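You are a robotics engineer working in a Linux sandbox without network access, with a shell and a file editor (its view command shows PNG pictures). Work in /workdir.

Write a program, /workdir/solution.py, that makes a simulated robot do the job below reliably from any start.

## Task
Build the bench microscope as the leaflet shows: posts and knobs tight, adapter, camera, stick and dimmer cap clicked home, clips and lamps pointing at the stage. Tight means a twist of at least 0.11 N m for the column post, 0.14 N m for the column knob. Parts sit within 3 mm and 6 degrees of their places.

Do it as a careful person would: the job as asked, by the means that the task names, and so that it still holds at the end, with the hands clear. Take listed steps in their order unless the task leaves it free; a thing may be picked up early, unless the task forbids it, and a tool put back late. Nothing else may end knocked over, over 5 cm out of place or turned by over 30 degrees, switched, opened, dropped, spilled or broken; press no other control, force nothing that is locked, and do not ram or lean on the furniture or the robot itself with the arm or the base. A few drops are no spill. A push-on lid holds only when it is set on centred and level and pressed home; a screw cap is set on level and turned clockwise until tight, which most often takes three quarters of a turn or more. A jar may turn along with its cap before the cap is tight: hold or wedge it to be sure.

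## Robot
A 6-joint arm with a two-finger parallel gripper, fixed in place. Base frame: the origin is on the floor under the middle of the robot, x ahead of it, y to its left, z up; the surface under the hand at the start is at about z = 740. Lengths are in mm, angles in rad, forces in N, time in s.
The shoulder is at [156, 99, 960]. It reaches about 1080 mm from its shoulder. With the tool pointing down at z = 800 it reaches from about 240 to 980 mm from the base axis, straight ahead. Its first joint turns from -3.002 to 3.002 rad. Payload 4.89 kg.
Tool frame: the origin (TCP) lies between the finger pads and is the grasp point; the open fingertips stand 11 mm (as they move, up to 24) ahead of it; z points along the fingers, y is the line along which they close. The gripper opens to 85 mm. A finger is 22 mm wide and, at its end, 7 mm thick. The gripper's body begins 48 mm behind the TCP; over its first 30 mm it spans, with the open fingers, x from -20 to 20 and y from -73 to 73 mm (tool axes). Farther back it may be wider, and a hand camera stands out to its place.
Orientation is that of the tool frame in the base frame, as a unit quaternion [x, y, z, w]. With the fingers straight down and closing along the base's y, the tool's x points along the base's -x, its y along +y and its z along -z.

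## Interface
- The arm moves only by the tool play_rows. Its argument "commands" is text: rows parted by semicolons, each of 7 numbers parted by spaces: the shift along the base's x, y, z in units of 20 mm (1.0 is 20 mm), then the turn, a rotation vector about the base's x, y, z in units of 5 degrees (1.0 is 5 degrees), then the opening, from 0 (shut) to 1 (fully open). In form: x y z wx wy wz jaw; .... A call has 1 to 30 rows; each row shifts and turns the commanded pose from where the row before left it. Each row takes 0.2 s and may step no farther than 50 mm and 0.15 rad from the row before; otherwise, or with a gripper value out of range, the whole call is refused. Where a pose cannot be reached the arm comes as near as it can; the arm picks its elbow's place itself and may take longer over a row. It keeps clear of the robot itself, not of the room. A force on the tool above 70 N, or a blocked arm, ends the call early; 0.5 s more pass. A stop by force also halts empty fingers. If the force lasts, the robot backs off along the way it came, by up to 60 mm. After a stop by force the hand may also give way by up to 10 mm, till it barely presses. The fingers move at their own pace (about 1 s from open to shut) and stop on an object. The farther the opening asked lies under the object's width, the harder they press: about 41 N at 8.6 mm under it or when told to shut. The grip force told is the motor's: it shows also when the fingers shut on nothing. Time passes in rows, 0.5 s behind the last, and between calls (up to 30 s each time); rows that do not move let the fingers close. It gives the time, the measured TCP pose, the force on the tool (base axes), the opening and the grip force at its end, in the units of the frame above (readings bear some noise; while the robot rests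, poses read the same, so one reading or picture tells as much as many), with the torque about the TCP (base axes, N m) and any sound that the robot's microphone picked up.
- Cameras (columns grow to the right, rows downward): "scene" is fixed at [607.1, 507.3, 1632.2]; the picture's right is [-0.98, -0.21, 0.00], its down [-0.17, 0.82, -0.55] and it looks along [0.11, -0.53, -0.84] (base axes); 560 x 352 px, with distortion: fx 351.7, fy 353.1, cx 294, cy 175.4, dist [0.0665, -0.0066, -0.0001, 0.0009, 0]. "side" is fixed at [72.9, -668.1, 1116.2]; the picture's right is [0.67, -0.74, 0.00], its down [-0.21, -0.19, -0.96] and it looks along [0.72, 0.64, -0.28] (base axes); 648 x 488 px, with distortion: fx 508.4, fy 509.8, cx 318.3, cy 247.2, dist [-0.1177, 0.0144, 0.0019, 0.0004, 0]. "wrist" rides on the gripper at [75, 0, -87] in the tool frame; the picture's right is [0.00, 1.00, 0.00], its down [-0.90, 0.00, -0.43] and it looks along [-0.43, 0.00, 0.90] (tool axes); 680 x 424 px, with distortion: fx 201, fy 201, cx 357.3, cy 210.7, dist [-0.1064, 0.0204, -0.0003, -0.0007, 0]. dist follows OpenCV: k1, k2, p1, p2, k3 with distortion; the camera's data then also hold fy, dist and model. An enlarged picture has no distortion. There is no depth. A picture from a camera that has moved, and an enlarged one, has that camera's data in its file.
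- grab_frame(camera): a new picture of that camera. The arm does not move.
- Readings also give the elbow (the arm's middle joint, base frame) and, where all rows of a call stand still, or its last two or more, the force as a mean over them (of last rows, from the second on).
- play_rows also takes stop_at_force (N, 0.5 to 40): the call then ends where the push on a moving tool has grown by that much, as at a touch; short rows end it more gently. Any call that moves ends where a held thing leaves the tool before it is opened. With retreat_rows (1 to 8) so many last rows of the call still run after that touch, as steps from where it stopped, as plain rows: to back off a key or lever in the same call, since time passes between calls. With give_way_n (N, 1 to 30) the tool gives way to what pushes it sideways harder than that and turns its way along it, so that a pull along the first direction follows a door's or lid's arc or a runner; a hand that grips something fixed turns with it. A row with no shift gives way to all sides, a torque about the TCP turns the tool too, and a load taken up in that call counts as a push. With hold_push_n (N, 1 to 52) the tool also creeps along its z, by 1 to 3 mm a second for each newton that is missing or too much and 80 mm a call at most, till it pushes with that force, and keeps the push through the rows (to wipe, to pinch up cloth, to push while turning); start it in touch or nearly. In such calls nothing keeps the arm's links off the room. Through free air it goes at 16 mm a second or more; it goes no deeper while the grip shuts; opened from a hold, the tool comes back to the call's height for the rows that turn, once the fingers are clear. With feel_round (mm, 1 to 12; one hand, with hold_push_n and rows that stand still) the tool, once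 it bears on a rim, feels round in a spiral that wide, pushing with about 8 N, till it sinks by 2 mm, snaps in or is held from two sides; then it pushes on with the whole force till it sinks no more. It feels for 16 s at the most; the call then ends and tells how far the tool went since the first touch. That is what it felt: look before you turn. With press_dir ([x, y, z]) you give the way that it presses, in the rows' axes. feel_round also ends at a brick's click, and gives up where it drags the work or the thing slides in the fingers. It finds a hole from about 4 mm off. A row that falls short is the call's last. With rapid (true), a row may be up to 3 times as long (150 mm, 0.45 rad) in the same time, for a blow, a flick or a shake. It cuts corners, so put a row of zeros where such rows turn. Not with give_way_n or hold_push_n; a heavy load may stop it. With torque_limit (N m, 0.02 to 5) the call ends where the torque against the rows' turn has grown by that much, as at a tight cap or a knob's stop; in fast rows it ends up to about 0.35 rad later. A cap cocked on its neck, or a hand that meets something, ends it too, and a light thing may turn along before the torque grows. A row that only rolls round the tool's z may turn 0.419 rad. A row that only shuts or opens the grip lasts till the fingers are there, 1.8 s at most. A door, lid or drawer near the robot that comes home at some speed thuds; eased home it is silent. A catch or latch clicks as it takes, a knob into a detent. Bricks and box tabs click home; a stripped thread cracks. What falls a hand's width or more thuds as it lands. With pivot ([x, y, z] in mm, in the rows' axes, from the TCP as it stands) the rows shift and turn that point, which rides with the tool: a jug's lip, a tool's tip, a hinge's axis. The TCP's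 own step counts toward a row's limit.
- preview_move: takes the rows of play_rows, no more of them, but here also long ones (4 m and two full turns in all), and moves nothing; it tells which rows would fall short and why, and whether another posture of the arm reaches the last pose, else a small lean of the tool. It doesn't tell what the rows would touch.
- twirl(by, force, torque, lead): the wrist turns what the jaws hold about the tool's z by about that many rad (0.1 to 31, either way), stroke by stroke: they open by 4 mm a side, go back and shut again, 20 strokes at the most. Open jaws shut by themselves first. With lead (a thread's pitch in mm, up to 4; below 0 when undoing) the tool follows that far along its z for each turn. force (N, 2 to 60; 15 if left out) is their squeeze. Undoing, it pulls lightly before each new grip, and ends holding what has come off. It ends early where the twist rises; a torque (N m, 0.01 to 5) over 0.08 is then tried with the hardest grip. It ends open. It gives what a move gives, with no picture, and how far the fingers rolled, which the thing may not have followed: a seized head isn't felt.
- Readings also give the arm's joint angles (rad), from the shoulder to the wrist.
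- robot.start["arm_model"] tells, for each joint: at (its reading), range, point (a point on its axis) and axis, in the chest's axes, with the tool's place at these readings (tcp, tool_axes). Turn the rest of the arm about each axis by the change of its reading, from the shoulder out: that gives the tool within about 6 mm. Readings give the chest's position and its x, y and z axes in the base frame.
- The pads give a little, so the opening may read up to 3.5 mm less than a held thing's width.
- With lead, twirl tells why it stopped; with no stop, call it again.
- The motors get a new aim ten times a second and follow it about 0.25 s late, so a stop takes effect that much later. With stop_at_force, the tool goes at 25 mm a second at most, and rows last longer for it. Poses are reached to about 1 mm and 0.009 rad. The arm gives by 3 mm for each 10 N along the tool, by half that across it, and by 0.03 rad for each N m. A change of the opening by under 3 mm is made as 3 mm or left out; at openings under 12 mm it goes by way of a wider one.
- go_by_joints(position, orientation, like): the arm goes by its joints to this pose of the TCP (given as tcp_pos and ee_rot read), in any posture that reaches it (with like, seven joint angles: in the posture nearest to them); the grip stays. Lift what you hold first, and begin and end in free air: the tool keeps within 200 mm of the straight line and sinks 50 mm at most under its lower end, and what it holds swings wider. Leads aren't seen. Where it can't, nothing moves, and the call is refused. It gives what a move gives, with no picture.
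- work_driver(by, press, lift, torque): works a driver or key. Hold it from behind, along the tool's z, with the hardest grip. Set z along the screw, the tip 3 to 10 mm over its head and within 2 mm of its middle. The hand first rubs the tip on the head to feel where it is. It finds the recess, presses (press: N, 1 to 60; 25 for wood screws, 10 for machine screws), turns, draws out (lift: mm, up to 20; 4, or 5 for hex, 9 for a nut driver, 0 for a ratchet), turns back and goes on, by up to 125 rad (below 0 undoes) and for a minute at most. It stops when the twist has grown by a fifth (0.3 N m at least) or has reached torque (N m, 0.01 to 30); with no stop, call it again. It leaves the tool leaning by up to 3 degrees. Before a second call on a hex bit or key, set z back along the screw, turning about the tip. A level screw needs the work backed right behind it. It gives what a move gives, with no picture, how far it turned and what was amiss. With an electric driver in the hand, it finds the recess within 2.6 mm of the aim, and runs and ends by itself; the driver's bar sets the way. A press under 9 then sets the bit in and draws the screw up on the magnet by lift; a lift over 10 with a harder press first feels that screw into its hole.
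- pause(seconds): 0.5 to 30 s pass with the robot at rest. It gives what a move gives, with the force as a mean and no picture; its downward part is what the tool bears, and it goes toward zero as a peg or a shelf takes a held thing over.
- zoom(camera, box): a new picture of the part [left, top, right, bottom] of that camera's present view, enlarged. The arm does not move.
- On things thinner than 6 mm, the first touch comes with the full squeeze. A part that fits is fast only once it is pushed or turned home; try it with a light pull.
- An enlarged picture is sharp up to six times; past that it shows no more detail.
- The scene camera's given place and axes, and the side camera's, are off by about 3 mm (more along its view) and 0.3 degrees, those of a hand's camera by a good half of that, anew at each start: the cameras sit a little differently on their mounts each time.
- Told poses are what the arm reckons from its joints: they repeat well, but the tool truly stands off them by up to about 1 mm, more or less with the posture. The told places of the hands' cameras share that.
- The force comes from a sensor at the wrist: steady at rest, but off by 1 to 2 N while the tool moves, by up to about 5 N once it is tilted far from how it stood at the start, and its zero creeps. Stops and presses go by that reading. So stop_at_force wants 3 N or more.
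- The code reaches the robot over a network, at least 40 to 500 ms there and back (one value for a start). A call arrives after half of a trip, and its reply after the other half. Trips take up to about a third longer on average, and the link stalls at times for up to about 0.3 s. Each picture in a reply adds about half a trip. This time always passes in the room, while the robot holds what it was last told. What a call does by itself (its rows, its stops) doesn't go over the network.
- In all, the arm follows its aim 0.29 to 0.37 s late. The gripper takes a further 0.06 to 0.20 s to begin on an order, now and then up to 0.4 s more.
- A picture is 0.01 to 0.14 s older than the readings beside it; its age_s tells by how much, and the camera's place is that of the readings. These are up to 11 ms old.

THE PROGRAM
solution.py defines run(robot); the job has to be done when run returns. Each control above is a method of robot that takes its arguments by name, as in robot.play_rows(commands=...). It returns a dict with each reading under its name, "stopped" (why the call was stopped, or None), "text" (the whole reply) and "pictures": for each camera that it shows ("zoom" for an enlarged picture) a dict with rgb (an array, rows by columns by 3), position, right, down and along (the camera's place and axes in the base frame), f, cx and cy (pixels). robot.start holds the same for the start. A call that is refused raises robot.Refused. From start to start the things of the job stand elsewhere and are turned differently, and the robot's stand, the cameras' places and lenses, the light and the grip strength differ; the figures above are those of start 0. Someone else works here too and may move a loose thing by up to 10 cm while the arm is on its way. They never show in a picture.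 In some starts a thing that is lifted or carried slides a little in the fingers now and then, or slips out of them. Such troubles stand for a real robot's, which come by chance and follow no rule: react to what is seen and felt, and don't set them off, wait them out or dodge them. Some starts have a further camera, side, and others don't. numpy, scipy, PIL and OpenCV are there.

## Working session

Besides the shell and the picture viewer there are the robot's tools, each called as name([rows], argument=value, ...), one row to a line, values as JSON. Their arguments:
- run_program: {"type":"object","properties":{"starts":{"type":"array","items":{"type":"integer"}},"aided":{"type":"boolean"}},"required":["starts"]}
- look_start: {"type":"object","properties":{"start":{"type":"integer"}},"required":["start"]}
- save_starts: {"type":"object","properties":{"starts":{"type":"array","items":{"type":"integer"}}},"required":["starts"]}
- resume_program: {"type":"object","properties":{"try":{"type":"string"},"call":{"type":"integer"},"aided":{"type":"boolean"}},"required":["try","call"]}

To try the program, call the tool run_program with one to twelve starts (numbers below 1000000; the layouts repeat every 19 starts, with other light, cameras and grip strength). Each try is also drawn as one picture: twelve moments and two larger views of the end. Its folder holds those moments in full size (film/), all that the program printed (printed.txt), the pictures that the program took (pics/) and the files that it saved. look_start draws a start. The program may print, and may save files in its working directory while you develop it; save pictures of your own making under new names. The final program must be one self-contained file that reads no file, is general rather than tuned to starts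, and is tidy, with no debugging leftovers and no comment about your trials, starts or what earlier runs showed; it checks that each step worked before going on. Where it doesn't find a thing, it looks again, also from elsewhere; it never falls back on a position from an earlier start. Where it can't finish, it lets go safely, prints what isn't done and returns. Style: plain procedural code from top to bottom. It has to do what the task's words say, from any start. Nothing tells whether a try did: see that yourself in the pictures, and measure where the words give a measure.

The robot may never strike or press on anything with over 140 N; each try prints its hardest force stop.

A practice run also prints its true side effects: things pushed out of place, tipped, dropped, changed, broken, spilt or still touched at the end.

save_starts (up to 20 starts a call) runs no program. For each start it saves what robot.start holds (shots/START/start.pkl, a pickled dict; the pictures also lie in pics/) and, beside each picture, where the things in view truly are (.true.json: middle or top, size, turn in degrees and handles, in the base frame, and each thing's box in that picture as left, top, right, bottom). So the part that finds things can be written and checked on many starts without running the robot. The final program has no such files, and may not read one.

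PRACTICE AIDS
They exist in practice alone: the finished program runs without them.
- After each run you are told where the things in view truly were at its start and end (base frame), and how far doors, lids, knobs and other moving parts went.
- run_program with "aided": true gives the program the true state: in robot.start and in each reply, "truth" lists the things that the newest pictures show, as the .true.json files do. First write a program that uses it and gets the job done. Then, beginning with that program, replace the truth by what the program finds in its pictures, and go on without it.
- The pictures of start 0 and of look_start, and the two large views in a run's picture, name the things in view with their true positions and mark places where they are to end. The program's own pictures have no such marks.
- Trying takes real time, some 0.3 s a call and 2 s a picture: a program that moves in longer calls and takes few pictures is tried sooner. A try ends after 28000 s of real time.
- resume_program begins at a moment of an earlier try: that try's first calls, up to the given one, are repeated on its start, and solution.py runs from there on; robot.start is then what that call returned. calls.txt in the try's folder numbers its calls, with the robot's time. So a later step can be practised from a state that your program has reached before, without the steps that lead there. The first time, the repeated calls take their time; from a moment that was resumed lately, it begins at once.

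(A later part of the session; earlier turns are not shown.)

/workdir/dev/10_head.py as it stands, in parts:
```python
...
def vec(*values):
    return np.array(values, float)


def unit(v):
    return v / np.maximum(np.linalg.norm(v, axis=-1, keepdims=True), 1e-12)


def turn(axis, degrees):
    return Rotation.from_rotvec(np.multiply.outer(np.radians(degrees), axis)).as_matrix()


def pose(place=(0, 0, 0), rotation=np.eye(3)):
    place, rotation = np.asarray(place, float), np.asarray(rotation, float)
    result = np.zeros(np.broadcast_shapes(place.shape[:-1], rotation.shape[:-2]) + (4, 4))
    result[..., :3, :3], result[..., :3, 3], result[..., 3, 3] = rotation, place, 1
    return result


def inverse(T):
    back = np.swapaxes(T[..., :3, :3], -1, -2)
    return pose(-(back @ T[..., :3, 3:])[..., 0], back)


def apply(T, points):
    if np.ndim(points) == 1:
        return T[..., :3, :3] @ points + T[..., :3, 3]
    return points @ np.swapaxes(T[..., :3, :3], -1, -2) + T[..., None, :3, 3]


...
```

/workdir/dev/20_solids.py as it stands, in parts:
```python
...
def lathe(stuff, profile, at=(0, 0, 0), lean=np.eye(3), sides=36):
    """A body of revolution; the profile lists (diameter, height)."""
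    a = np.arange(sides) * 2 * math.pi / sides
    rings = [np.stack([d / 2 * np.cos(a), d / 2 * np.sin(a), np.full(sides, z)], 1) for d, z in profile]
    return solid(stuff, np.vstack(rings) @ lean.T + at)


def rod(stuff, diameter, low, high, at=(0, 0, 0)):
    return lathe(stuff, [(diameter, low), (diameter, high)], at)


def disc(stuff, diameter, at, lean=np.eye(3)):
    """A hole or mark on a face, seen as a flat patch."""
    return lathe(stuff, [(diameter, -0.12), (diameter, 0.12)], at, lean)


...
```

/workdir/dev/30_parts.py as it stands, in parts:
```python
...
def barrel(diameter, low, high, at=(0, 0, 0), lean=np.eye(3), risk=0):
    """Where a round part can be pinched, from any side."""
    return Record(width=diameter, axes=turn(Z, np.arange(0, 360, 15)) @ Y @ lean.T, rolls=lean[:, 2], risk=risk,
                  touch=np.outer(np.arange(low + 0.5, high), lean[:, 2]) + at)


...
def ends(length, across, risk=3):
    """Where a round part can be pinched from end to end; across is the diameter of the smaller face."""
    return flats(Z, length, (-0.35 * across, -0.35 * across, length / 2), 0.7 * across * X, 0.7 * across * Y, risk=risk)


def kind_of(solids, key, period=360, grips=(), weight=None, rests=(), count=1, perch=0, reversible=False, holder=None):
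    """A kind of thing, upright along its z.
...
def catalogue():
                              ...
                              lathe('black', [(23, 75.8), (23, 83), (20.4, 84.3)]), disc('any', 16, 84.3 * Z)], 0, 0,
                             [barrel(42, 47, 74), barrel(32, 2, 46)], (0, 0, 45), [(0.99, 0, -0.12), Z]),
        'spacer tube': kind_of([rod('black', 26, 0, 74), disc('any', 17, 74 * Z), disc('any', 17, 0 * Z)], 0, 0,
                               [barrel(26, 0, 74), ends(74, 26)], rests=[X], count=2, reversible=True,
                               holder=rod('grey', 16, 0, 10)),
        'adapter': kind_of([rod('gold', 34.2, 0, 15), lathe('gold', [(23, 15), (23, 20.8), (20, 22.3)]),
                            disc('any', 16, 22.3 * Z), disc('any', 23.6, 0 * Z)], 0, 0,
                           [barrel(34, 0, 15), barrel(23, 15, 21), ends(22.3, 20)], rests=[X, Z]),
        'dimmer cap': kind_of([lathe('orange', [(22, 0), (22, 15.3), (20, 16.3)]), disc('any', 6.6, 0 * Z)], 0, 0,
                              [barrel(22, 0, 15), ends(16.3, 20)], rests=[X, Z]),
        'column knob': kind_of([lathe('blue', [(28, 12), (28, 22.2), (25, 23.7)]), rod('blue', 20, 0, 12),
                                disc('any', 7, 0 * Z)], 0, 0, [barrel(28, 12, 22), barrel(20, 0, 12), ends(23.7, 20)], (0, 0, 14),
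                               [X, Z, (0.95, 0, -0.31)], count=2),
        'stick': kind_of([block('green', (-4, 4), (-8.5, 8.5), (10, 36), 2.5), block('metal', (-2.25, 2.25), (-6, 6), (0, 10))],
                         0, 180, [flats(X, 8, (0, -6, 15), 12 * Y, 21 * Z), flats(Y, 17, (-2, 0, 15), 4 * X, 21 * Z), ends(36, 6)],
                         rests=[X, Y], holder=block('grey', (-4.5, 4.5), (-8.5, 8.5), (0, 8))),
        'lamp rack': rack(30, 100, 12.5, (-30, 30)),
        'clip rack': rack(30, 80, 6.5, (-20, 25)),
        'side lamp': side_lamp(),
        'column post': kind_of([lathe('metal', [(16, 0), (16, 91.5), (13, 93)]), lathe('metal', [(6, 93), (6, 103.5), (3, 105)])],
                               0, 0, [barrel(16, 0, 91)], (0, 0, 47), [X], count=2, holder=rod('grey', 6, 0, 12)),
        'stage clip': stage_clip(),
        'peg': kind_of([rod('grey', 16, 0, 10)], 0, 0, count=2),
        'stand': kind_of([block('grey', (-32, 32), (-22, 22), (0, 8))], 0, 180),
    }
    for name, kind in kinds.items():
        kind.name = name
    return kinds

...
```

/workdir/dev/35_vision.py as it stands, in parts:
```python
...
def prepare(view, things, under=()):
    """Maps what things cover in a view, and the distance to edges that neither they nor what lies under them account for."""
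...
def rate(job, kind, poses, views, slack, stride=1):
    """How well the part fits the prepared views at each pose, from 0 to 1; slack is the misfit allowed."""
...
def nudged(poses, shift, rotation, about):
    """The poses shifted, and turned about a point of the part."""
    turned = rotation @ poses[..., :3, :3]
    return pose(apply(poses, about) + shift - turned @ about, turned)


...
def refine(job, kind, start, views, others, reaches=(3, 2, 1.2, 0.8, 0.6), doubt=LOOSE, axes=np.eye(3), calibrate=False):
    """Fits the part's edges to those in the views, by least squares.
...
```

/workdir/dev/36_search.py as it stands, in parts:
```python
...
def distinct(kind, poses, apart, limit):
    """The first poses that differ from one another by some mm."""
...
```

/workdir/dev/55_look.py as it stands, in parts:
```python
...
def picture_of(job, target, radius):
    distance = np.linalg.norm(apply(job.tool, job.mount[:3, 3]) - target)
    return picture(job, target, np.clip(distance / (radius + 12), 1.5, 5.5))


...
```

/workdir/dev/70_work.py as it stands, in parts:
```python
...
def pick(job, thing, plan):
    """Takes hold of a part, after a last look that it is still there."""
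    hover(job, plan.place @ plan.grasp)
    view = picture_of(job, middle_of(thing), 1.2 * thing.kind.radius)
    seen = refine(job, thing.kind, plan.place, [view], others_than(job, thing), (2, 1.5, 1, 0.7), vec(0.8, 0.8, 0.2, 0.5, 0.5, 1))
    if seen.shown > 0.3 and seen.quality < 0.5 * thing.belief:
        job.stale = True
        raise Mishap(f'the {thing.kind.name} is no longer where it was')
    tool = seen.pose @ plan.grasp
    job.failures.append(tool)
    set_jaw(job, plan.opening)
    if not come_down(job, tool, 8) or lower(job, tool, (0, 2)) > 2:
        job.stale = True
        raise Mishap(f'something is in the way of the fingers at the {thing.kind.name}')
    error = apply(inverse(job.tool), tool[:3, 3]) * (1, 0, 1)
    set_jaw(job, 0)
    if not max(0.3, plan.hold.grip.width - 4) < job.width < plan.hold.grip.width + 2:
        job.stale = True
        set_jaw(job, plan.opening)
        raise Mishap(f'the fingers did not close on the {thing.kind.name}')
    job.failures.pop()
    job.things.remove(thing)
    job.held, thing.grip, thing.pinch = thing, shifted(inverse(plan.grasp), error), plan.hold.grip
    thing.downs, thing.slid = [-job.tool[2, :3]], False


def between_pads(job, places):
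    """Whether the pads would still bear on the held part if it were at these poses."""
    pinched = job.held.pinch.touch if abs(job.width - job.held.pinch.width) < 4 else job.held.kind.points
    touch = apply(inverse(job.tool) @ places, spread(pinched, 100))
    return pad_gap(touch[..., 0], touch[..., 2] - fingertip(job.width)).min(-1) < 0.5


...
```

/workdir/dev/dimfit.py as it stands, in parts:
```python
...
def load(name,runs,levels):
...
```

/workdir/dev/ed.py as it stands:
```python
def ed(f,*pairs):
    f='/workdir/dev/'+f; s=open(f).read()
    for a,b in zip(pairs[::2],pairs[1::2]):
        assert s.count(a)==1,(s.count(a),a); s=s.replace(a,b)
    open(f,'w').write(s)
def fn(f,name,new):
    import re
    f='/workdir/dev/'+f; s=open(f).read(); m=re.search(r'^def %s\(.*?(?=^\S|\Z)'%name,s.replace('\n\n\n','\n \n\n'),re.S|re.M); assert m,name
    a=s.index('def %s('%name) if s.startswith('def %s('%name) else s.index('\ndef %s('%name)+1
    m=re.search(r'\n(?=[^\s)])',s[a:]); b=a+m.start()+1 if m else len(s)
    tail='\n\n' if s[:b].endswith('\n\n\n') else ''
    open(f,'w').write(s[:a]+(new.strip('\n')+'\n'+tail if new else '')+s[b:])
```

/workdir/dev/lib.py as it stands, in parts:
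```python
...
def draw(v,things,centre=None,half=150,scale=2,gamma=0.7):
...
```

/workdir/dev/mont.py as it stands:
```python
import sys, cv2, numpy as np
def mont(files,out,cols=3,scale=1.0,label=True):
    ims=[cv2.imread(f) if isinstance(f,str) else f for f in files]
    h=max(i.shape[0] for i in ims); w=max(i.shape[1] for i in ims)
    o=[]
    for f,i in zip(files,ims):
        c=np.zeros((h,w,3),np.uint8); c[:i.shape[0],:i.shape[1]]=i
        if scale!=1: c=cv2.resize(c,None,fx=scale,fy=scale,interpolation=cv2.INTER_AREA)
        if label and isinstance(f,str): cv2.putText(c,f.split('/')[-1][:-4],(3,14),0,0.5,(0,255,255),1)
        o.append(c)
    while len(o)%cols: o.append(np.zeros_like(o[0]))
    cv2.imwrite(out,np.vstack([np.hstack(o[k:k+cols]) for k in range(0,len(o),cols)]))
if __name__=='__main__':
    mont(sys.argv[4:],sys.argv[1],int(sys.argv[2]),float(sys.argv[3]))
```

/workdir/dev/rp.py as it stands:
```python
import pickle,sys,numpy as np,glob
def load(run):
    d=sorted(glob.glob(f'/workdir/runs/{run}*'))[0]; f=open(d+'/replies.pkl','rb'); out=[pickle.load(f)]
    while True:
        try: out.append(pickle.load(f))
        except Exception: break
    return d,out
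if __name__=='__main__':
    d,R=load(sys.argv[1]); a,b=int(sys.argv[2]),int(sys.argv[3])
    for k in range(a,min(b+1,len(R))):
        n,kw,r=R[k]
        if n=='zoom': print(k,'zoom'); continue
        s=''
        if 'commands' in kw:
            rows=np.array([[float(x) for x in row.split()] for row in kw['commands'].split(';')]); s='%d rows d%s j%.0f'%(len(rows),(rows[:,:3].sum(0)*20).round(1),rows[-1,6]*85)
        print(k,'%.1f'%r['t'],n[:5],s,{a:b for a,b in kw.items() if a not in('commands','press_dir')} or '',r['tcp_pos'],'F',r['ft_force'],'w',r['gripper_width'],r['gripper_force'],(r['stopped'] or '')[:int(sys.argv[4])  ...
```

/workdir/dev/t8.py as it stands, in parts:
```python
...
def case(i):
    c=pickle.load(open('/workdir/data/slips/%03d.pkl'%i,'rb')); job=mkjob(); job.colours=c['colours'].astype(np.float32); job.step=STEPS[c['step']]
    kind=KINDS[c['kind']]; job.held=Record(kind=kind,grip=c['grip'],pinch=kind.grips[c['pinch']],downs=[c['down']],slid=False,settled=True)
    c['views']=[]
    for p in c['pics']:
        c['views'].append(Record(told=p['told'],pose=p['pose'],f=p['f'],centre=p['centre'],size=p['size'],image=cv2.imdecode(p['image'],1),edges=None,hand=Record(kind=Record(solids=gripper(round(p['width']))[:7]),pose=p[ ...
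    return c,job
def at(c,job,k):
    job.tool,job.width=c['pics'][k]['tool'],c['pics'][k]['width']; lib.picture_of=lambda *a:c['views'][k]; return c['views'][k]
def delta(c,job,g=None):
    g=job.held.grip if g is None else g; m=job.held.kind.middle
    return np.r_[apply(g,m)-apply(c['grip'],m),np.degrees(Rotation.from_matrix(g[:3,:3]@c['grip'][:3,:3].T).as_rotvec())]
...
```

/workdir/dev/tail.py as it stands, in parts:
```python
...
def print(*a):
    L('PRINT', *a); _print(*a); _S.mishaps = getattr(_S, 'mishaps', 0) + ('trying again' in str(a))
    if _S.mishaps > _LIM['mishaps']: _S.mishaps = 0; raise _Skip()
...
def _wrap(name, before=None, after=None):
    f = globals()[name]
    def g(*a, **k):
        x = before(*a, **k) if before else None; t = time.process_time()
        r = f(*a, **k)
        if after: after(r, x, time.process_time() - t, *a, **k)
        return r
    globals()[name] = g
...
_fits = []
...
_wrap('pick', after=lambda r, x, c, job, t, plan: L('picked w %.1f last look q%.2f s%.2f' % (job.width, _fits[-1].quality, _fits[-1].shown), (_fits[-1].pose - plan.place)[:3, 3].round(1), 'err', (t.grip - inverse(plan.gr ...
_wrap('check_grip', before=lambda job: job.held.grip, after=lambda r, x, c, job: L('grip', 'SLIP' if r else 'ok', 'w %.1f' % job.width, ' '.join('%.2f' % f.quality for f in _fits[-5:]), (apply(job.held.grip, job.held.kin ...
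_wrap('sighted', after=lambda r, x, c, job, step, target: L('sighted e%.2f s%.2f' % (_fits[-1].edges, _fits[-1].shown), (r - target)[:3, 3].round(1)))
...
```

View /tmp/a.png

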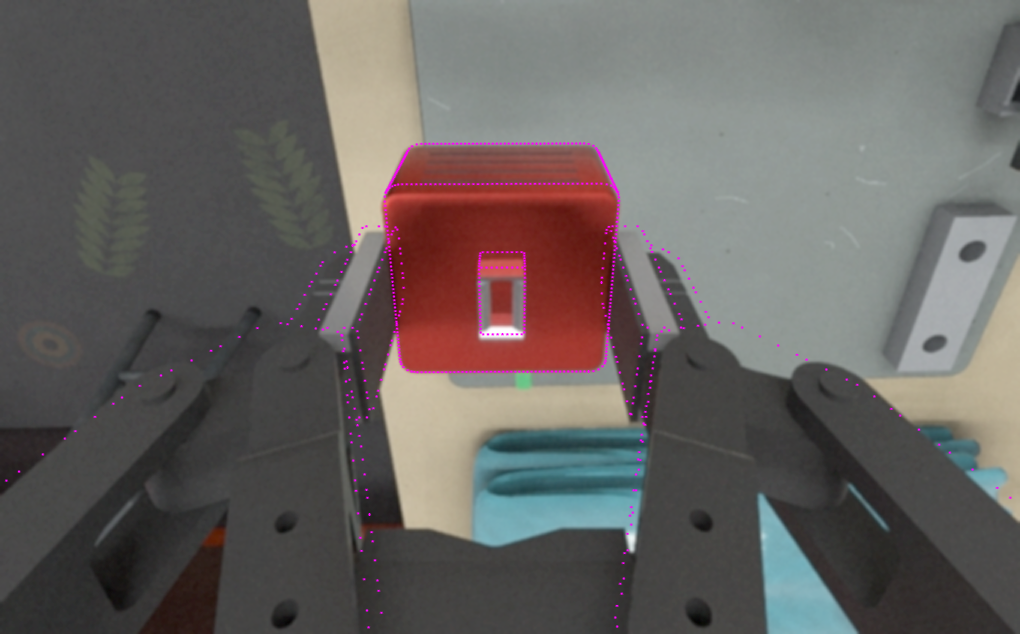

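```bash
cd /workdir/dev; export OMP_NUM_THREADS=1 OPENBLAS_NUM_THREADS=1; cat > t9.py <<'E'
from t8 import *
import lib
old_check=check_grip
SRC='''
def new_check(job):
    """Looks how the part sits in the fingers, as it may have slid or swung; tells whether it has."""
    thing, axes = job.held, job.tool[:3, :3]
    kind, place, sway = thing.kind, job.tool @ thing.grip, job.step.swivels * vec(0, 0.4, 0, 1.2, 0.5, 1.2)
    view = picture_of(job, apply(place, kind.middle), kind.radius + 12)
    fit = refine(job, kind, place, [view], [], (1.5, 1.2, 0.8, 0.6), vec(0.4, 0.2, 0.4, 0.3, 1, 0.3) + sway, axes)
    slides = np.vstack([np.outer(np.arange(-6, 40, 1.5), unit(down * (1, 0, 1))) for down in thing.downs + [-axes[2]]])
    swings = pose(12 * Z, turn(Y, np.arange(-30, 31, 2.5))) @ pose(-12 * Z)
    about = pose(thing.pinch.touch.mean(0))
    rolls = about @ pose(rotation=turn(thing.pinch.rolls, np.arange(-15, 16, 3) if job.step.swivels else [0])) @ inverse(about)
    trials = (job.tool @ swings[:, None, None] @ pose(slides)[:, None] @ thing.grip @ rolls).reshape(-1, 4, 4)
    trials = trials[between_pads(job, trials)]
    prepare(view, [])
    trials = distinct(kind, trials[np.argsort(-rate(job, kind, trials, [view], 1.2))[:60]], 2.5, 4)
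    doubt = vec(1, 0.3, 1.5, 0.4, 3, 0.4) + sway
    fits = [refine(job, kind, trial, [view], [], (2, 1.2, 0.8, 0.6), doubt, axes) for trial in trials]
    plain = job.tool @ pose(slides) @ thing.grip
    plain = distinct(kind, plain[between_pads(job, plain)], 2.5, 40)
    plain = [refine(job, kind, trial, [view], [], (2, 1.2, 0.8, 0.6), doubt*(1,1,1,1,SW,1), axes) for trial in plain]
    job.all=[fit]+fits+plain
    slipped = max(fits+plain, key=lambda other: other.edges*(1-CW+CW*other.colour) * min(other.shown / 0.3, 1) * between_pads(job, other.pose)*(1+BO*(other in plain)), default=fit)
    has_slipped = slipped.quality > max(1.15 * fit.quality + 0.04, min(1.4 * fit.quality, 0.55)) and between_pads(job, slipped.pose)
    thing.grip, thing.slid = inverse(job.tool) @ (slipped if has_slipped else fit).pose, thing.slid or has_slipped
    return thing.slid
'''
exec(SRC,vars(lib)); lib.SW,lib.CW,lib.BO=0.2,0.4,0.03
def perturbed(i,f,seed):
    c,job=case(i); rng=np.random.default_rng(seed)
    if seed: job.held.grip=nudged(job.held.grip,rng.normal(size=3)*(0.3,0.1,0.5),turn(Y,rng.normal()*0.4),job.held.kind.middle)
    out=[]
    for k in range(len(c['pics'])):
        at(c,job,k); s=f(job); job.held.slid=False; out.append((s,delta(c,job)))
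    return out
if __name__=='__main__':
    part=int(sys.argv[1]); res={}
    for i in range(part,176,2):
        res[i]=[[perturbed(i,f,s) for s in range(3 if i<86 else 1)] for f in (old_check,lib.new_check)]
    pickle.dump(res,open('/tmp/cmp%d.pkl'%part,'wb'))
E
(time python t9.py 0) 2>&1 | grep -v '^$\|user\|sys' & python t9.py 1; wait
cat > e.py <<'E'
from t8 import *
res={**pickle.load(open('/tmp/cmp0.pkl','rb')),**pickle.load(open('/tmp/cmp1.pkl','rb'))}
f=lambda o:'%s(%.0f %.0f|%.0f)'%(''.join('s' if k[0] else '.' for k in o),o[-1][1][0],o[-1][1][2],o[-1][1][4])
for i in range(176):
    a,b=res[i]; D=np.array([o[-1][1] for o in a+b])
    if np.ptp(D[:,:3],axis=0).max()>1.3 or np.ptp(D[:,4])>3:
        c=pickle.load(open('/workdir/data/slips/%03d.pkl'%i,'rb')); log=np.sum([k[2] for k in c['checks']],0)
        print(i,c['kind'].split()[-1],'w%.0f'%c['w'],'log(%.0f %.0f)'%(log[0],log[2]),' '.join(map(f,a)),' NEW ',' '.join(map(f,b)),c['after'][5:32])
E
python e.py
```

```text
real	2m1.325s
0 clip w13 log(-1 -2) .s..(-1 -2|-1) .s..(-2 -0|-1) .s..(-1 -2|-1)  NEW  .s..(-3 0|0) .s..(-2 -1|-0) .s..(-3 0|-0) True off [-0.2 0.2 0.8]
3 clip w13 log(-2 -0) .s..(-2 0|-1) s...(-3 1|-0) .s..(-2 -0|-1)  NEW  .s..(-1 -1|-0) ss..(-2 0|-0) .s..(-1 -1|-0) True off [ 1. -0.4 0.3]
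5 lens w31 log(-1 2) s.(-1 1|3) s.(-0 -0|6) s.(-0 -0|6)  NEW  s.(-1 1|3) s.(-0 -0|6) s.(-0 -0|6) ct True 0.72 (70.6 -198.7 -
7 tube w25 log(-4 4) .s..(-4 3|6) .s..(-6 6|9) .s..(-4 3|6)  NEW  .s..(-2 0|0) .s..(-2 0|0) .s..(-2 -0|0) False off [-0.3 -1.7 77.9]
14 stick w17 log(-1 2) ..(-0 -0|-1) ..(-0 0|-1) ..(-0 -0|-1)  NEW  s.(-2 2|-0) s.(-2 2|-0) ..(-0 -0|-1) True off [-0.1 -0.3 0.6]
17 light w44 log(2 1) .s..(2 0|-2) .s..(2 1|0) .s..(1 3|-2)  NEW  .s..(2 0|-2) .s..(1 2|-1) .s..(2 0|-1) ct True 0.57 (-21.0 -204.9 
19 lamp w18 log(1 3) s.(1 2|-2) s.(1 3|3) s.(1 3|2)  NEW  s.(1 3|1) s.(1 3|1) s.(1 3|0) True off [ 0.1 0.4 -0. ]
23 cap w22 log(-3 2) ....(0 -0|0) .s..(-4 3|-11) s...(-2 1|-12)  NEW  ....(0 -0|0) .s..(0 -1|-0) s...(-2 1|-12) True off [-0.3 0.5 -5. ]
28 clip w13 log(-1 -2) s...(-3 -0|1) s...(-3 -0|1) s...(-3 -0|0)  NEW  s...(-2 -1|0) s...(-3 -0|1) s...(-2 -2|-0) True off [-0.1 -0. 0.9]
29 clip w31 log(-2 4) .s..(-2 4|-7) .s..(-4 8|-16) .s..(-3 6|-11)  NEW  .s..(-2 4|-7) .s..(-4 8|-16) .s..(-3 6|-11) ct True 0.59 (-110.9 -256.5
32 monitor w12 log(-0 3) .s..(-0 3|0) s...(-1 4|-1) ....(-0 0|-1)  NEW  .s..(-0 3|0) s...(-1 4|-0) s...(-1 4|-0) True off [-0. 0.4 0.6]
38 clip w13 log(2 -2) s.(1 -1|2) s.(1 -1|1) s.(2 -2|1)  NEW  ..(0 -0|0) s.(1 -1|1) s.(2 -2|1) True off [0.1 0.1 0.7]
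39 clip w31 log(0 -5) .ss(2 3|20) .s.(0 -5|10) .ss(-1 -0|-1)  NEW  .ss(-0 0|2) .ss(-1 -0|-0) .ss(0 0|5)  stage clip: the stage clip
42 clip w13 log(-2 0) s.(-1 -0|1) s.(-2 0|0) s.(-1 -0|1)  NEW  s.(-1 -1|0) s.(-2 1|0) s.(-1 -1|-0) True off [ 0.1 -0.4 0. ]
53 clip w13 log(-5 3) ..s.(-3 1|0) ..s.(-3 0|0) .s..(-4 3|1)  NEW  ..s.(-3 1|0) ..s.(-3 0|0) .s..(-4 3|1) True off [-1. -0.4 -0.1]
60 clip w13 log(-1 -1) .ss.(-2 -1|-1) .ss.(-2 -0|-0) .s.s(-1 -2|-1)  NEW  .s..(-1 -1|-0) .s..(-1 -1|-0) .s..(-1 -1|-1) True off [ 0.4 -0.2 0.8]
61 clip w13 log(-2 -0) .s..(-2 0|-3) .s..(-2 -0|-4) .s..(-2 -0|-3)  NEW  .s..(-1 -1|-1) .s..(-1 -1|-1) .s..(-1 -1|-1) True off [-1.2 0.3 0.2]
63 cap w22 log(-1 1) ..s.(-2 2|-7) ....(-1 0|-1) ..s.(-1 1|-9)  NEW  s...(-1 1|-0) s...(-1 1|-1) s...(-1 1|-1) True off [-0.6 -0.2 -0.5]
66 post w16 log(-1 7) s.(-0 6|0) ..(0 0|-0) ..(0 -0|-0)  NEW  s.(0 6|0) .s(-0 11|-1) .s(0 11|-1) True off [ 2. -0.8 2. ]
67 lamp w16 log(2 5) s.(3 4|6) s.(3 4|5) s.(2 5|6)  NEW  s.(3 4|6) s.(3 4|5) s.(2 5|6) True off [-0.1 -0.6 -0.1]
71 clip w13 log(-2 0) .s..(-2 0|-0) .s..(-3 0|-1) .s..(-3 1|-1)  NEW  .s..(-1 -1|-0) .s..(-1 -1|-0) .s..(-1 -1|-0) True off [ 0.3 0.2 -0. ]
74 monitor w12 log(-1 6) s...(-1 6|-0) s...(0 5|0) s...(-2 8|-3)  NEW  s...(-1 6|-0) s...(-1 6|-0) s...(-1 6|-0) True off [ 0. -0.3 -0. ]
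75 clip w31 log(-2 5) .s..(-3 7|-11) .s..(-0 2|-1) .s..(-1 5|-8)  NEW  .s..(-0 2|-0) .s..(-0 2|-1) .s..(-0 2|-1) ct True 0.66 (-21.2 -238.8 
79 clip w13 log(-2 1) s...(-2 0|-2) s...(-2 1|-0) s...(-2 -0|-2)  NEW  ss..(-3 1|-2) ss..(-2 -1|-2) ss..(-1 -2|-2) True off [ 0.4 -0.1 0.3]
80 lens w41 log(1 -0) ....(-0 -0|1) s...(-0 -0|-1) ..s.(-2 1|-2)  NEW  ....(-0 -0|1) ss..(1 -0|-1) s...(0 0|-1) True off [ 0.4 -0.5 1.5]
81 camera w50 log(-1 18) s.(-2 18|-9) s.(-2 17|-6) s.(-2 18|-9)  NEW  s.(-2 16|0) s.(-2 16|0) s.(-2 16|0) False off [-1.5 -1.7 6. ]
82 post w16 log(-2 25) s.(-0 18|-1) s.(-0 16|0) s.(-0 23|-2)  NEW  s.(-0 16|0) s.(-1 20|-1) s.(-0 20|-1) True off [-0. -0.1 4. ]
83 clip w1 log(0 0) .s..(-3 2|-12) ....(0 0|-1) ....(0 -0|-1)  NEW  ss..(1 -3|0) ..s.(-0 -0|-1) ..s.(1 -3|-1) ct True 0.64 (-58.0 -205.2 
153 clip w13 log(-0 -0) .s(-4 2|-3)  NEW  .s(-2 1|0) True off [ 0.2 -0.2 0.3]
```

```bash
cd /workdir/dev; export OMP_NUM_THREADS=1 OPENBLAS_NUM_THREADS=1; cat > e.py <<'E'
from t8 import *
rows=[]
for i,ss in ((82,(16.3,20.5)),(66,(6,11))):
    c,job=case(i); kind=job.held.kind; row=[]
    for k in range(2):
        v=at(c,job,k); axes=job.tool[:3,:3]; d=unit(c['down']*(1,0,1))
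        for s in (None,)+ss:
            f=refine(job,kind,job.tool@pose((s or ss[0])*d)@c['grip'],[v],[],(2,1.2,0.8,0.6),vec(1,0.3,1.5,0.4,0.6,0.4),axes)
            row.append(draw(v,[f] if s else [],apply(job.tool@pose(ss[0]*d)@c['grip'],35*Z),140,2.2))
    rows.append(np.hstack(row))
cv2.imwrite('/tmp/a.png',np.vstack(rows))
E
python e.py
```

```text
(no output)
```

View /tmp/a.png

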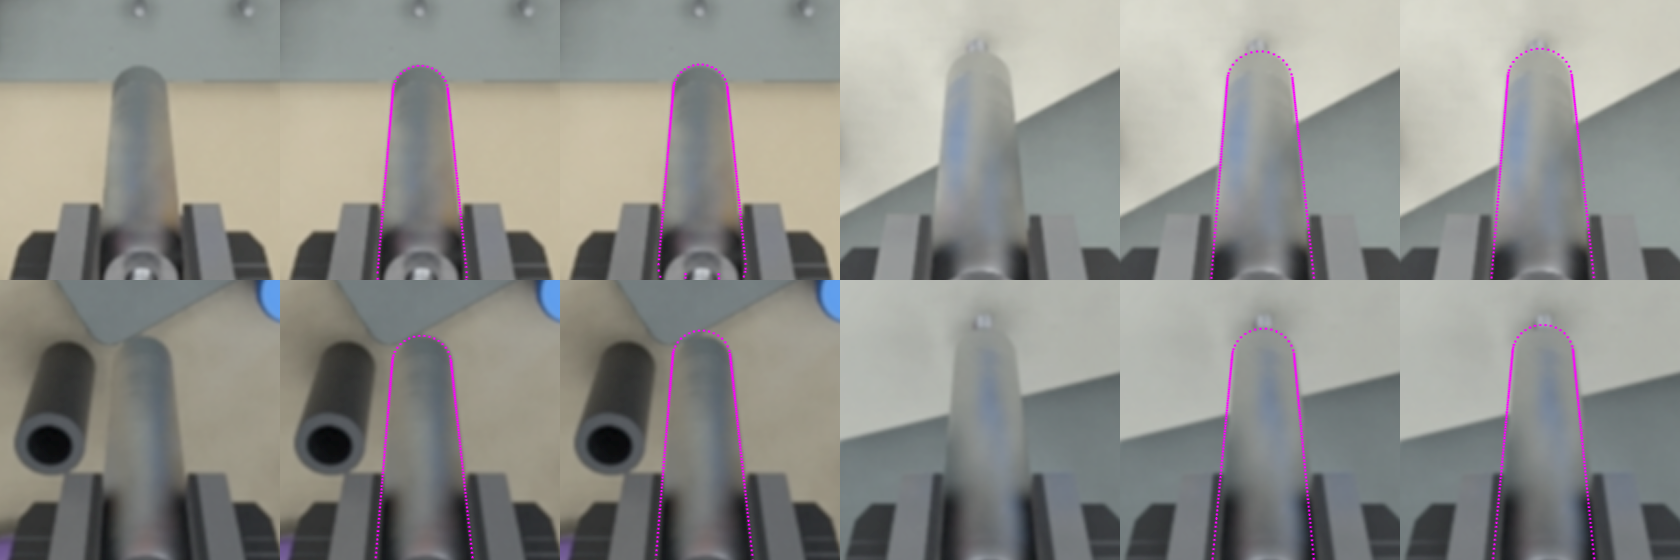

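```bash
cd /workdir/dev; export OMP_NUM_THREADS=1 OPENBLAS_NUM_THREADS=1; sed -i 's/35\*Z),140,2.2/90*Z),140,1.6/' e.py; python e.py
```

```text
(no output)
```

View /tmp/a.png

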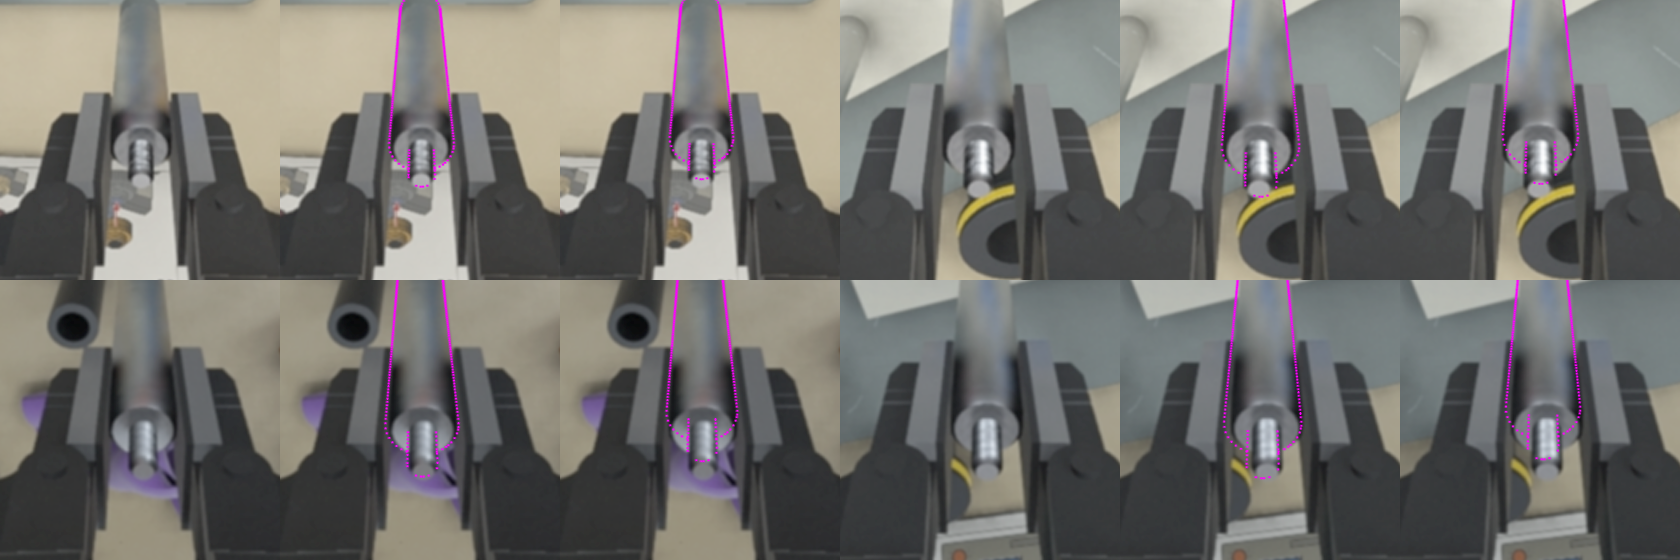

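```bash
cd /workdir/dev; export OMP_NUM_THREADS=1 OPENBLAS_NUM_THREADS=1; cat > e.py <<'E'
from t9 import *
def post(extra):
    k=kind_of([lathe('metal', [(16, 0), (16, 91.5), (13, 93)]), lathe('metal', [(6, 93), (6, 103.5), (3, 105)])]+extra,0, 0, [barrel(16, 0, 91)], (0, 0, 47), [X], count=2, holder=rod('grey', 6, 0, 12)); k.name='column post'; return k
for name,extra in (('none',[]),('13/93+3.4',[disc('any',13.4,93*Z),disc('any',3.6,105*Z)]),('14.6+4.4',[disc('any',14.6,92.4*Z),disc('any',4.6,104.4*Z)]),('15.6+5.4',[disc('any',15.7,91.9*Z),disc('any',5.6,103.9*Z)])):
    KINDS['column post']=post(extra); print(name)
    for i in (82,70,66):
        c,job=case(i); kind=job.held.kind
        for k in range(2):
            v=at(c,job,k); axes=job.tool[:3,:3]; d=unit(c['down']*(1,0,1)); row=[]
            for s in np.arange(0,25,2.5):
                f=refine(job,kind,job.tool@pose(s*d)@c['grip'],[v],[],(2,1.2,0.8,0.6),vec(1,0.3,1.5,0.4,0.6,0.4),axes)
                e=delta(c,job,inverse(job.tool)@f.pose); row.append('%.0f:%.0f'%(e[2],100*f.edges))
            print('  ',i,' '.join(row))
E
python e.py
```

```text
none
   82 -0:68 2:71 5:72 8:76 10:77 13:87 16:93 17:94 19:89 22:80
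   82 0:68 2:66 5:69 7:68 10:71 12:75 15:81 17:81 19:81 22:73
   70 0:65 3:68 5:67 8:66 11:71 13:80 16:87 17:87 19:84 22:74
   70 -0:49 2:48 5:49 8:51 10:56 13:61 16:70 17:70 20:66 22:64
   66 1:67 2:69 5:74 7:75 9:71 12:66 14:62 17:55 20:54 23:52
   66 -0:59 2:56 6:64 8:67 10:63 12:66 15:62 18:61 20:58 23:58
13/93+3.4
   82 0:64 3:66 5:64 8:70 10:71 13:75 16:89 17:90 20:71 23:70
   82 -0:64 2:59 5:61 7:62 10:68 13:67 15:81 17:83 20:65 22:65
   70 -0:58 3:60 5:59 7:60 10:61 14:77 16:83 17:83 19:72 22:68
   70 -0:43 3:46 5:43 7:47 10:50 14:66 16:72 17:73 19:60 22:56
   66 -0:56 2:58 6:76 7:78 10:59 12:56 14:55 17:54 20:52 22:49
   66 1:53 2:56 6:74 7:73 9:59 12:53 15:50 18:53 20:56 23:55
14.6+4.4
   82 1:63 2:66 5:66 8:67 11:73 13:83 15:82 17:80 20:76 24:68
   82 -0:58 3:58 5:62 8:64 10:67 13:73 15:72 17:71 19:70 23:61
   70 -0:57 3:57 5:61 7:59 10:60 13:70 16:74 17:75 19:74 23:60
   70 -0:41 2:45 5:44 7:45 9:50 13:58 15:61 17:59 20:55 23:52
   66 -0:57 3:70 5:65 7:67 9:60 12:55 15:58 17:54 20:47 22:46
   66 0:54 2:53 5:63 7:66 9:58 12:57 15:58 18:56 20:55 23:51
15.6+5.4
   82 0:58 2:63 5:63 7:68 10:71 13:80 15:83 17:83 20:79 23:73
   82 0:57 3:60 5:66 7:65 10:69 13:71 14:72 18:74 20:67 23:68
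   70 0:58 2:59 5:63 8:60 11:66 12:68 16:77 18:77 19:78 23:68
   70 0:41 2:41 4:46 8:49 11:56 12:58 15:66 17:64 20:62 23:57
   66 0:55 3:64 5:69 7:68 10:60 12:59 15:54 17:58 21:50 22:50
   66 -0:53 3:57 5:61 7:59 10:61 13:58 15:56 17:59 20:52 22:54
```

```bash
cd /workdir/dev; export OMP_NUM_THREADS=1 OPENBLAS_NUM_THREADS=1; python - <<'E'
from ed import *
ed('30_parts.py',"""        'column post': kind_of([lathe('metal', [(16, 0), (16, 91.5), (13, 93)]), lathe('metal', [(6, 93), (6, 103.5), (3, 105)])],
                               0, 0,""","""        'column post': kind_of([lathe('metal', [(16, 0), (16, 91.5), (13, 93)]), lathe('metal', [(6, 93), (6, 103.5), (3, 105)]),
                                disc('any', 13.4, 93 * Z), disc('any', 3.6, 105 * Z)],
                               0, 0,""")
E
cat > e.py <<'E'
from t9 import *
import copy
cs=[(i,pickle.load(open('/workdir/data/slips/%03d.pkl'%i,'rb'))) for i in range(86,176)]
for name,z,ds in (('stage clip',31,(11.2,12)),('column knob',23.7,(25.2,26)),('dimmer cap',16.3,(20.2,21)),('adapter',22.3,(20.2,21)),('zoom lens',84.3,(20.6,)),('zoom lens',75.8,(39.2,))):
    base=KINDS[name]; out=[]
    for d in (0,)+ds:
        k=base if not d else kind_of(base.solids+[disc('any',d,z*Z)],0,base.period,base.grips); k.name=name; KINDS[name]=k; es=[]; gap=[]
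        for i,c in cs:
            if c['kind']!=name: continue
            c,job=case(i)
            for j in range(2):
                v=at(c,job,j); axes=job.tool[:3,:3]
                f=[refine(job,k,job.tool@pose(s*Z)@c['grip'],[v],[],(1.5,1.2,0.8,0.6),vec(0.4, 0.2, 0.4, 0.3, 1, 0.3),axes).edges for s in (0,3.5,-3.5)]
                es.append(f[0]); gap.append(f[0]-max(f[1:]))
        out.append('d%.1f n%d e%.2f gap %.2f min %.2f'%(d,len(es),np.mean(es),np.mean(gap),np.min(gap)))
    KINDS[name]=base; print(name,out)
E
python e.py
```

```text
Traceback (most recent call last):
  File "/workdir/dev/e.py", line 12, in <module>
    v=at(c,job,j); axes=job.tool[:3,:3]
  File "/workdir/dev/t8.py", line 12, in at
    job.tool,job.width=c['pics'][k]['tool'],c['pics'][k]['width']; lib.picture_of=lambda *a:c['views'][k]; return c['views'][k]
                       ~~~~~~~~~^^^
IndexError: list index out of range
```

```bash
cd /workdir/dev; export OMP_NUM_THREADS=1 OPENBLAS_NUM_THREADS=1; sed -i "s/for j in range(2):/for j in range(min(2,len(c['pics']))):/" e.py; python e.py 2>&1 | tail -8
```

```text
stage clip ['d0.0 n35 e0.73 gap 0.15 min -0.41', 'd11.2 n35 e0.73 gap 0.15 min -0.31', 'd12.0 n35 e0.69 gap 0.12 min -0.31']
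column knob ['d0.0 n18 e0.82 gap 0.30 min 0.10', 'd25.2 n18 e0.81 gap 0.24 min 0.08', 'd26.0 n18 e0.65 gap 0.10 min -0.03']
dimmer cap ['d0.0 n6 e0.86 gap 0.22 min -0.01', 'd20.2 n6 e0.82 gap 0.27 min 0.23', 'd21.0 n6 e0.63 gap 0.03 min -0.06']
adapter ['d0.0 n10 e0.88 gap 0.40 min 0.32', 'd20.2 n10 e0.86 gap 0.41 min 0.37', 'd21.0 n10 e0.78 gap 0.26 min 0.15']
zoom lens ['d0.0 n10 e0.71 gap 0.14 min -0.01', 'd20.6 n10 e0.71 gap 0.14 min 0.01']
zoom lens ['d0.0 n10 e0.71 gap 0.14 min -0.01', 'd39.2 n10 e0.66 gap 0.12 min -0.03']
```

```bash
cd /workdir/dev; export OMP_NUM_THREADS=1 OPENBLAS_NUM_THREADS=1; python - <<'E'
from ed import *
ed('30_parts.py',"""[(22, 0), (22, 15.3), (20, 16.3)]), disc('any', 6.6, 0 * Z)], 0, 0,
                              [barrel(22, 0, 15), ends(16.3, 20)], rests=[X, Z]),""","""[(22, 0), (22, 15.3), (20, 16.3)]), disc('any', 6.6, 0 * Z),
                               disc('any', 20.2, 16.3 * Z)], 0, 0, [barrel(22, 0, 15), ends(16.3, 20)], rests=[X, Z]),""")
fn('70_work.py','check_grip','''
def slipped_fits(job, view, doubt):
    """Fits of the held part, in a view of it, as it would sit after sliding, swinging or rolling in the fingers."""
    thing, kind, axes = job.held, job.held.kind, job.tool[:3, :3]
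    slides = pose(np.vstack([np.outer(np.arange(-6, 40, 1.5), unit(down * (1, 0, 1))) for down in (thing.down, -axes[2])]))
    swings = pose(12 * Z, turn(Y, np.arange(-30, 31, 2.5))) @ pose(-12 * Z)
    about = pose(thing.pinch.touch.mean(0))
    rolls = about @ pose(rotation=turn(thing.pinch.rolls, np.arange(-15, 16, 3) if job.step.swivels else [0])) @ inverse(about)
    slid = job.tool @ slides @ thing.grip
    swung = (job.tool @ swings[:, None, None] @ slides[:, None] @ thing.grip @ rolls).reshape(-1, 4, 4)
    slid, swung = slid[between_pads(job, slid)], swung[between_pads(job, swung)]
    prepare(view, [])
    swung, fits = swung[np.argsort(-rate(job, kind, swung, [view], 1.2))[:60]], []
    for trials, swing, likelihood in ((distinct(kind, slid, 2.5, 40), 0.6, 1.03), (distinct(kind, swung, 2.5, 4), 3, 1)):
        for trial in trials:
            fit = refine(job, kind, trial, [view], [], (2, 1.2, 0.8, 0.6), doubt + vec(1, 0.3, 1.5, 0.4, swing, 0.4), axes)
            fit.merit = likelihood * fit.edges * (0.6 + 0.4 * fit.colour) * min(fit.shown / 0.3, 1)
            fits.append(fit)
    return [fit for fit in fits if between_pads(job, fit.pose)]


def check_grip(job):
    """Looks how the part sits in the fingers; tells whether it has slipped."""
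    thing = job.held
    kind, place, sway = thing.kind, job.tool @ thing.grip, job.step.swivels * vec(0, 0.4, 0, 1.2, 0.5, 1.2)
    view = picture_of(job, apply(place, kind.middle), kind.radius + 12)
    fit = refine(job, kind, place, [view], [], (1.5, 1.2, 0.8, 0.6), vec(0.4, 0.2, 0.4, 0.3, 1, 0.3) + sway, job.tool[:3, :3])
    slipped = max(slipped_fits(job, view, sway), key=lambda other: other.merit, default=fit)
    has_slipped = slipped.quality > max(1.15 * fit.quality + 0.04, min(1.4 * fit.quality, 0.55))
    thing.grip, thing.slid = inverse(job.tool) @ (slipped if has_slipped else fit).pose, thing.slid or has_slipped
    return thing.slid
''')
ed('70_work.py',"thing.downs, thing.slid = [-job.tool[2, :3]], False","thing.down, thing.slid = -job.tool[2, :3], False")
ed('t8.py',"downs=[c['down']],","downs=[c['down']],down=c['down'],")
ed('tail.py',"' '.join('%.2f' % f.quality for f in _fits[-5:]), (apply","'%.2f %.2f' % (_S.q, max(f.quality for f in _S.sf) if _S.sf else 0), (apply",
"_wrap('check_grip',","_wrap('slipped_fits', before=lambda *a: setattr(_S, 'q', _fits[-1].quality), after=lambda r, *a: setattr(_S, 'sf', r))\n_wrap('check_grip',")
E
grep -n "downs" 70_work.py 50_move.py
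cat > t9.py <<'E'
from t8 import *
def perturbed(i,f,seed):
    c,job=case(i); rng=np.random.default_rng(seed)
    if seed: job.held.grip=nudged(job.held.grip,rng.normal(size=3)*(0.3,0.1,0.5),turn(Y,rng.normal()*0.4),job.held.kind.middle)
    out=[]
    for k in range(len(c['pics'])):
        at(c,job,k); s=f(job); job.held.slid=False; out.append((s,delta(c,job)))
    return out
if __name__=='__main__':
    part=int(sys.argv[1]); res=pickle.load(open('/tmp/cmp%d.pkl'%part,'rb'))
    for i in range(part,176,2): res[i][1]=[perturbed(i,check_grip,s) for s in range(3 if i<86 else 1)]
    pickle.dump(res,open('/tmp/cmp%d.pkl'%part,'wb'))
E
cat > t10.py <<'E'
from t8 import *
res={**pickle.load(open('/tmp/cmp0.pkl','rb')),**pickle.load(open('/tmp/cmp1.pkl','rb'))}
f=lambda o:'%s(%.0f %.0f|%.0f)'%(''.join('s' if k[0] else '.' for k in o),o[-1][1][0],o[-1][1][2],o[-1][1][4])
for i in range(176):
    a,b=res[i]; D=np.array([o[-1][1] for o in a+b]); c=pickle.load(open('/workdir/data/slips/%03d.pkl'%i,'rb'))
    if (np.ptp(D[:,:3],axis=0).max()>1.3 or np.ptp(D[:,4])>3) and c['kind']!='stage clip':
        log=np.sum([k[2] for k in c['checks']],0)
        print(i,c['kind'].split()[-1],'w%.0f'%c['w'],'log(%.0f %.0f)'%(log[0],log[2]),' '.join(map(f,a)),' NEW ',' '.join(map(f,b)),c['after'][5:32])
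print('calm slips old/new',[sum(any(k[0] for k in res[i][j][0]) for i in range(86,176)) for j in (0,1)])
E
python t9.py 0 & python t9.py 1; wait; python t10.py
```

```text
5 lens w31 log(-1 2) s.(-1 1|3) s.(-0 -0|6) s.(-0 -0|6)  NEW  s.(-1 1|3) s.(-0 -0|6) s.(-0 -0|6) ct True 0.72 (70.6 -198.7 -
7 tube w25 log(-4 4) .s..(-4 3|6) .s..(-6 6|9) .s..(-4 3|6)  NEW  .s..(-2 0|0) .s..(-2 0|0) .s..(-2 -0|0) False off [-0.3 -1.7 77.9]
14 stick w17 log(-1 2) ..(-0 -0|-1) ..(-0 0|-1) ..(-0 -0|-1)  NEW  s.(-2 2|-0) s.(-2 2|-0) ..(-0 -0|-1) True off [-0.1 -0.3 0.6]
17 light w44 log(2 1) .s..(2 0|-2) .s..(2 1|0) .s..(1 3|-2)  NEW  .s..(2 0|-2) .s..(1 2|-1) .s..(2 0|-1) ct True 0.57 (-21.0 -204.9 
19 lamp w18 log(1 3) s.(1 2|-2) s.(1 3|3) s.(1 3|2)  NEW  s.(1 3|1) s.(1 3|1) s.(1 3|1) True off [ 0.1 0.4 -0. ]
23 cap w22 log(-3 2) ....(0 -0|0) .s..(-4 3|-11) s...(-2 1|-12)  NEW  ....(-0 -0|1) ....(-0 -0|-0) s..s(-1 1|1) True off [-0.3 0.5 -5. ]
32 monitor w12 log(-0 3) .s..(-0 3|0) s...(-1 4|-1) ....(-0 0|-1)  NEW  .s..(-0 3|0) s...(-1 4|-0) s...(-1 4|-0) True off [-0. 0.4 0.6]
63 cap w22 log(-1 1) ..s.(-2 2|-7) ....(-1 0|-1) ..s.(-1 1|-9)  NEW  s...(-1 1|0) s.s.(-1 1|0) .s..(-1 1|-7) True off [-0.6 -0.2 -0.5]
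66 post w16 log(-1 7) s.(-0 6|0) ..(0 0|-0) ..(0 -0|-0)  NEW  s.(-0 6|0) s.(-0 6|-0) s.(-0 6|-1) True off [ 2. -0.8 2. ]
67 lamp w16 log(2 5) s.(3 4|6) s.(3 4|5) s.(2 5|6)  NEW  s.(3 4|6) s.(3 4|5) s.(2 5|6) True off [-0.1 -0.6 -0.1]
74 monitor w12 log(-1 6) s...(-1 6|-0) s...(0 5|0) s...(-2 8|-3)  NEW  s...(-1 6|-0) s...(-1 6|-0) s...(-1 6|-0) True off [ 0. -0.3 -0. ]
80 lens w41 log(1 -0) ....(-0 -0|1) s...(-0 -0|-1) ..s.(-2 1|-2)  NEW  ....(-0 -0|1) ss..(1 -0|-1) s...(0 0|-1) True off [ 0.4 -0.5 1.5]
81 camera w50 log(-1 18) s.(-2 18|-9) s.(-2 17|-6) s.(-2 18|-9)  NEW  s.(-2 16|0) s.(-2 16|0) s.(-2 16|0) False off [-1.5 -1.7 6. ]
82 post w16 log(-2 25) s.(-0 18|-1) s.(-0 16|0) s.(-0 23|-2)  NEW  s.(-0 16|0) s.(-1 17|0) s.(-1 17|0) True off [-0. -0.1 4. ]
calm slips old/new [2, 3]
```

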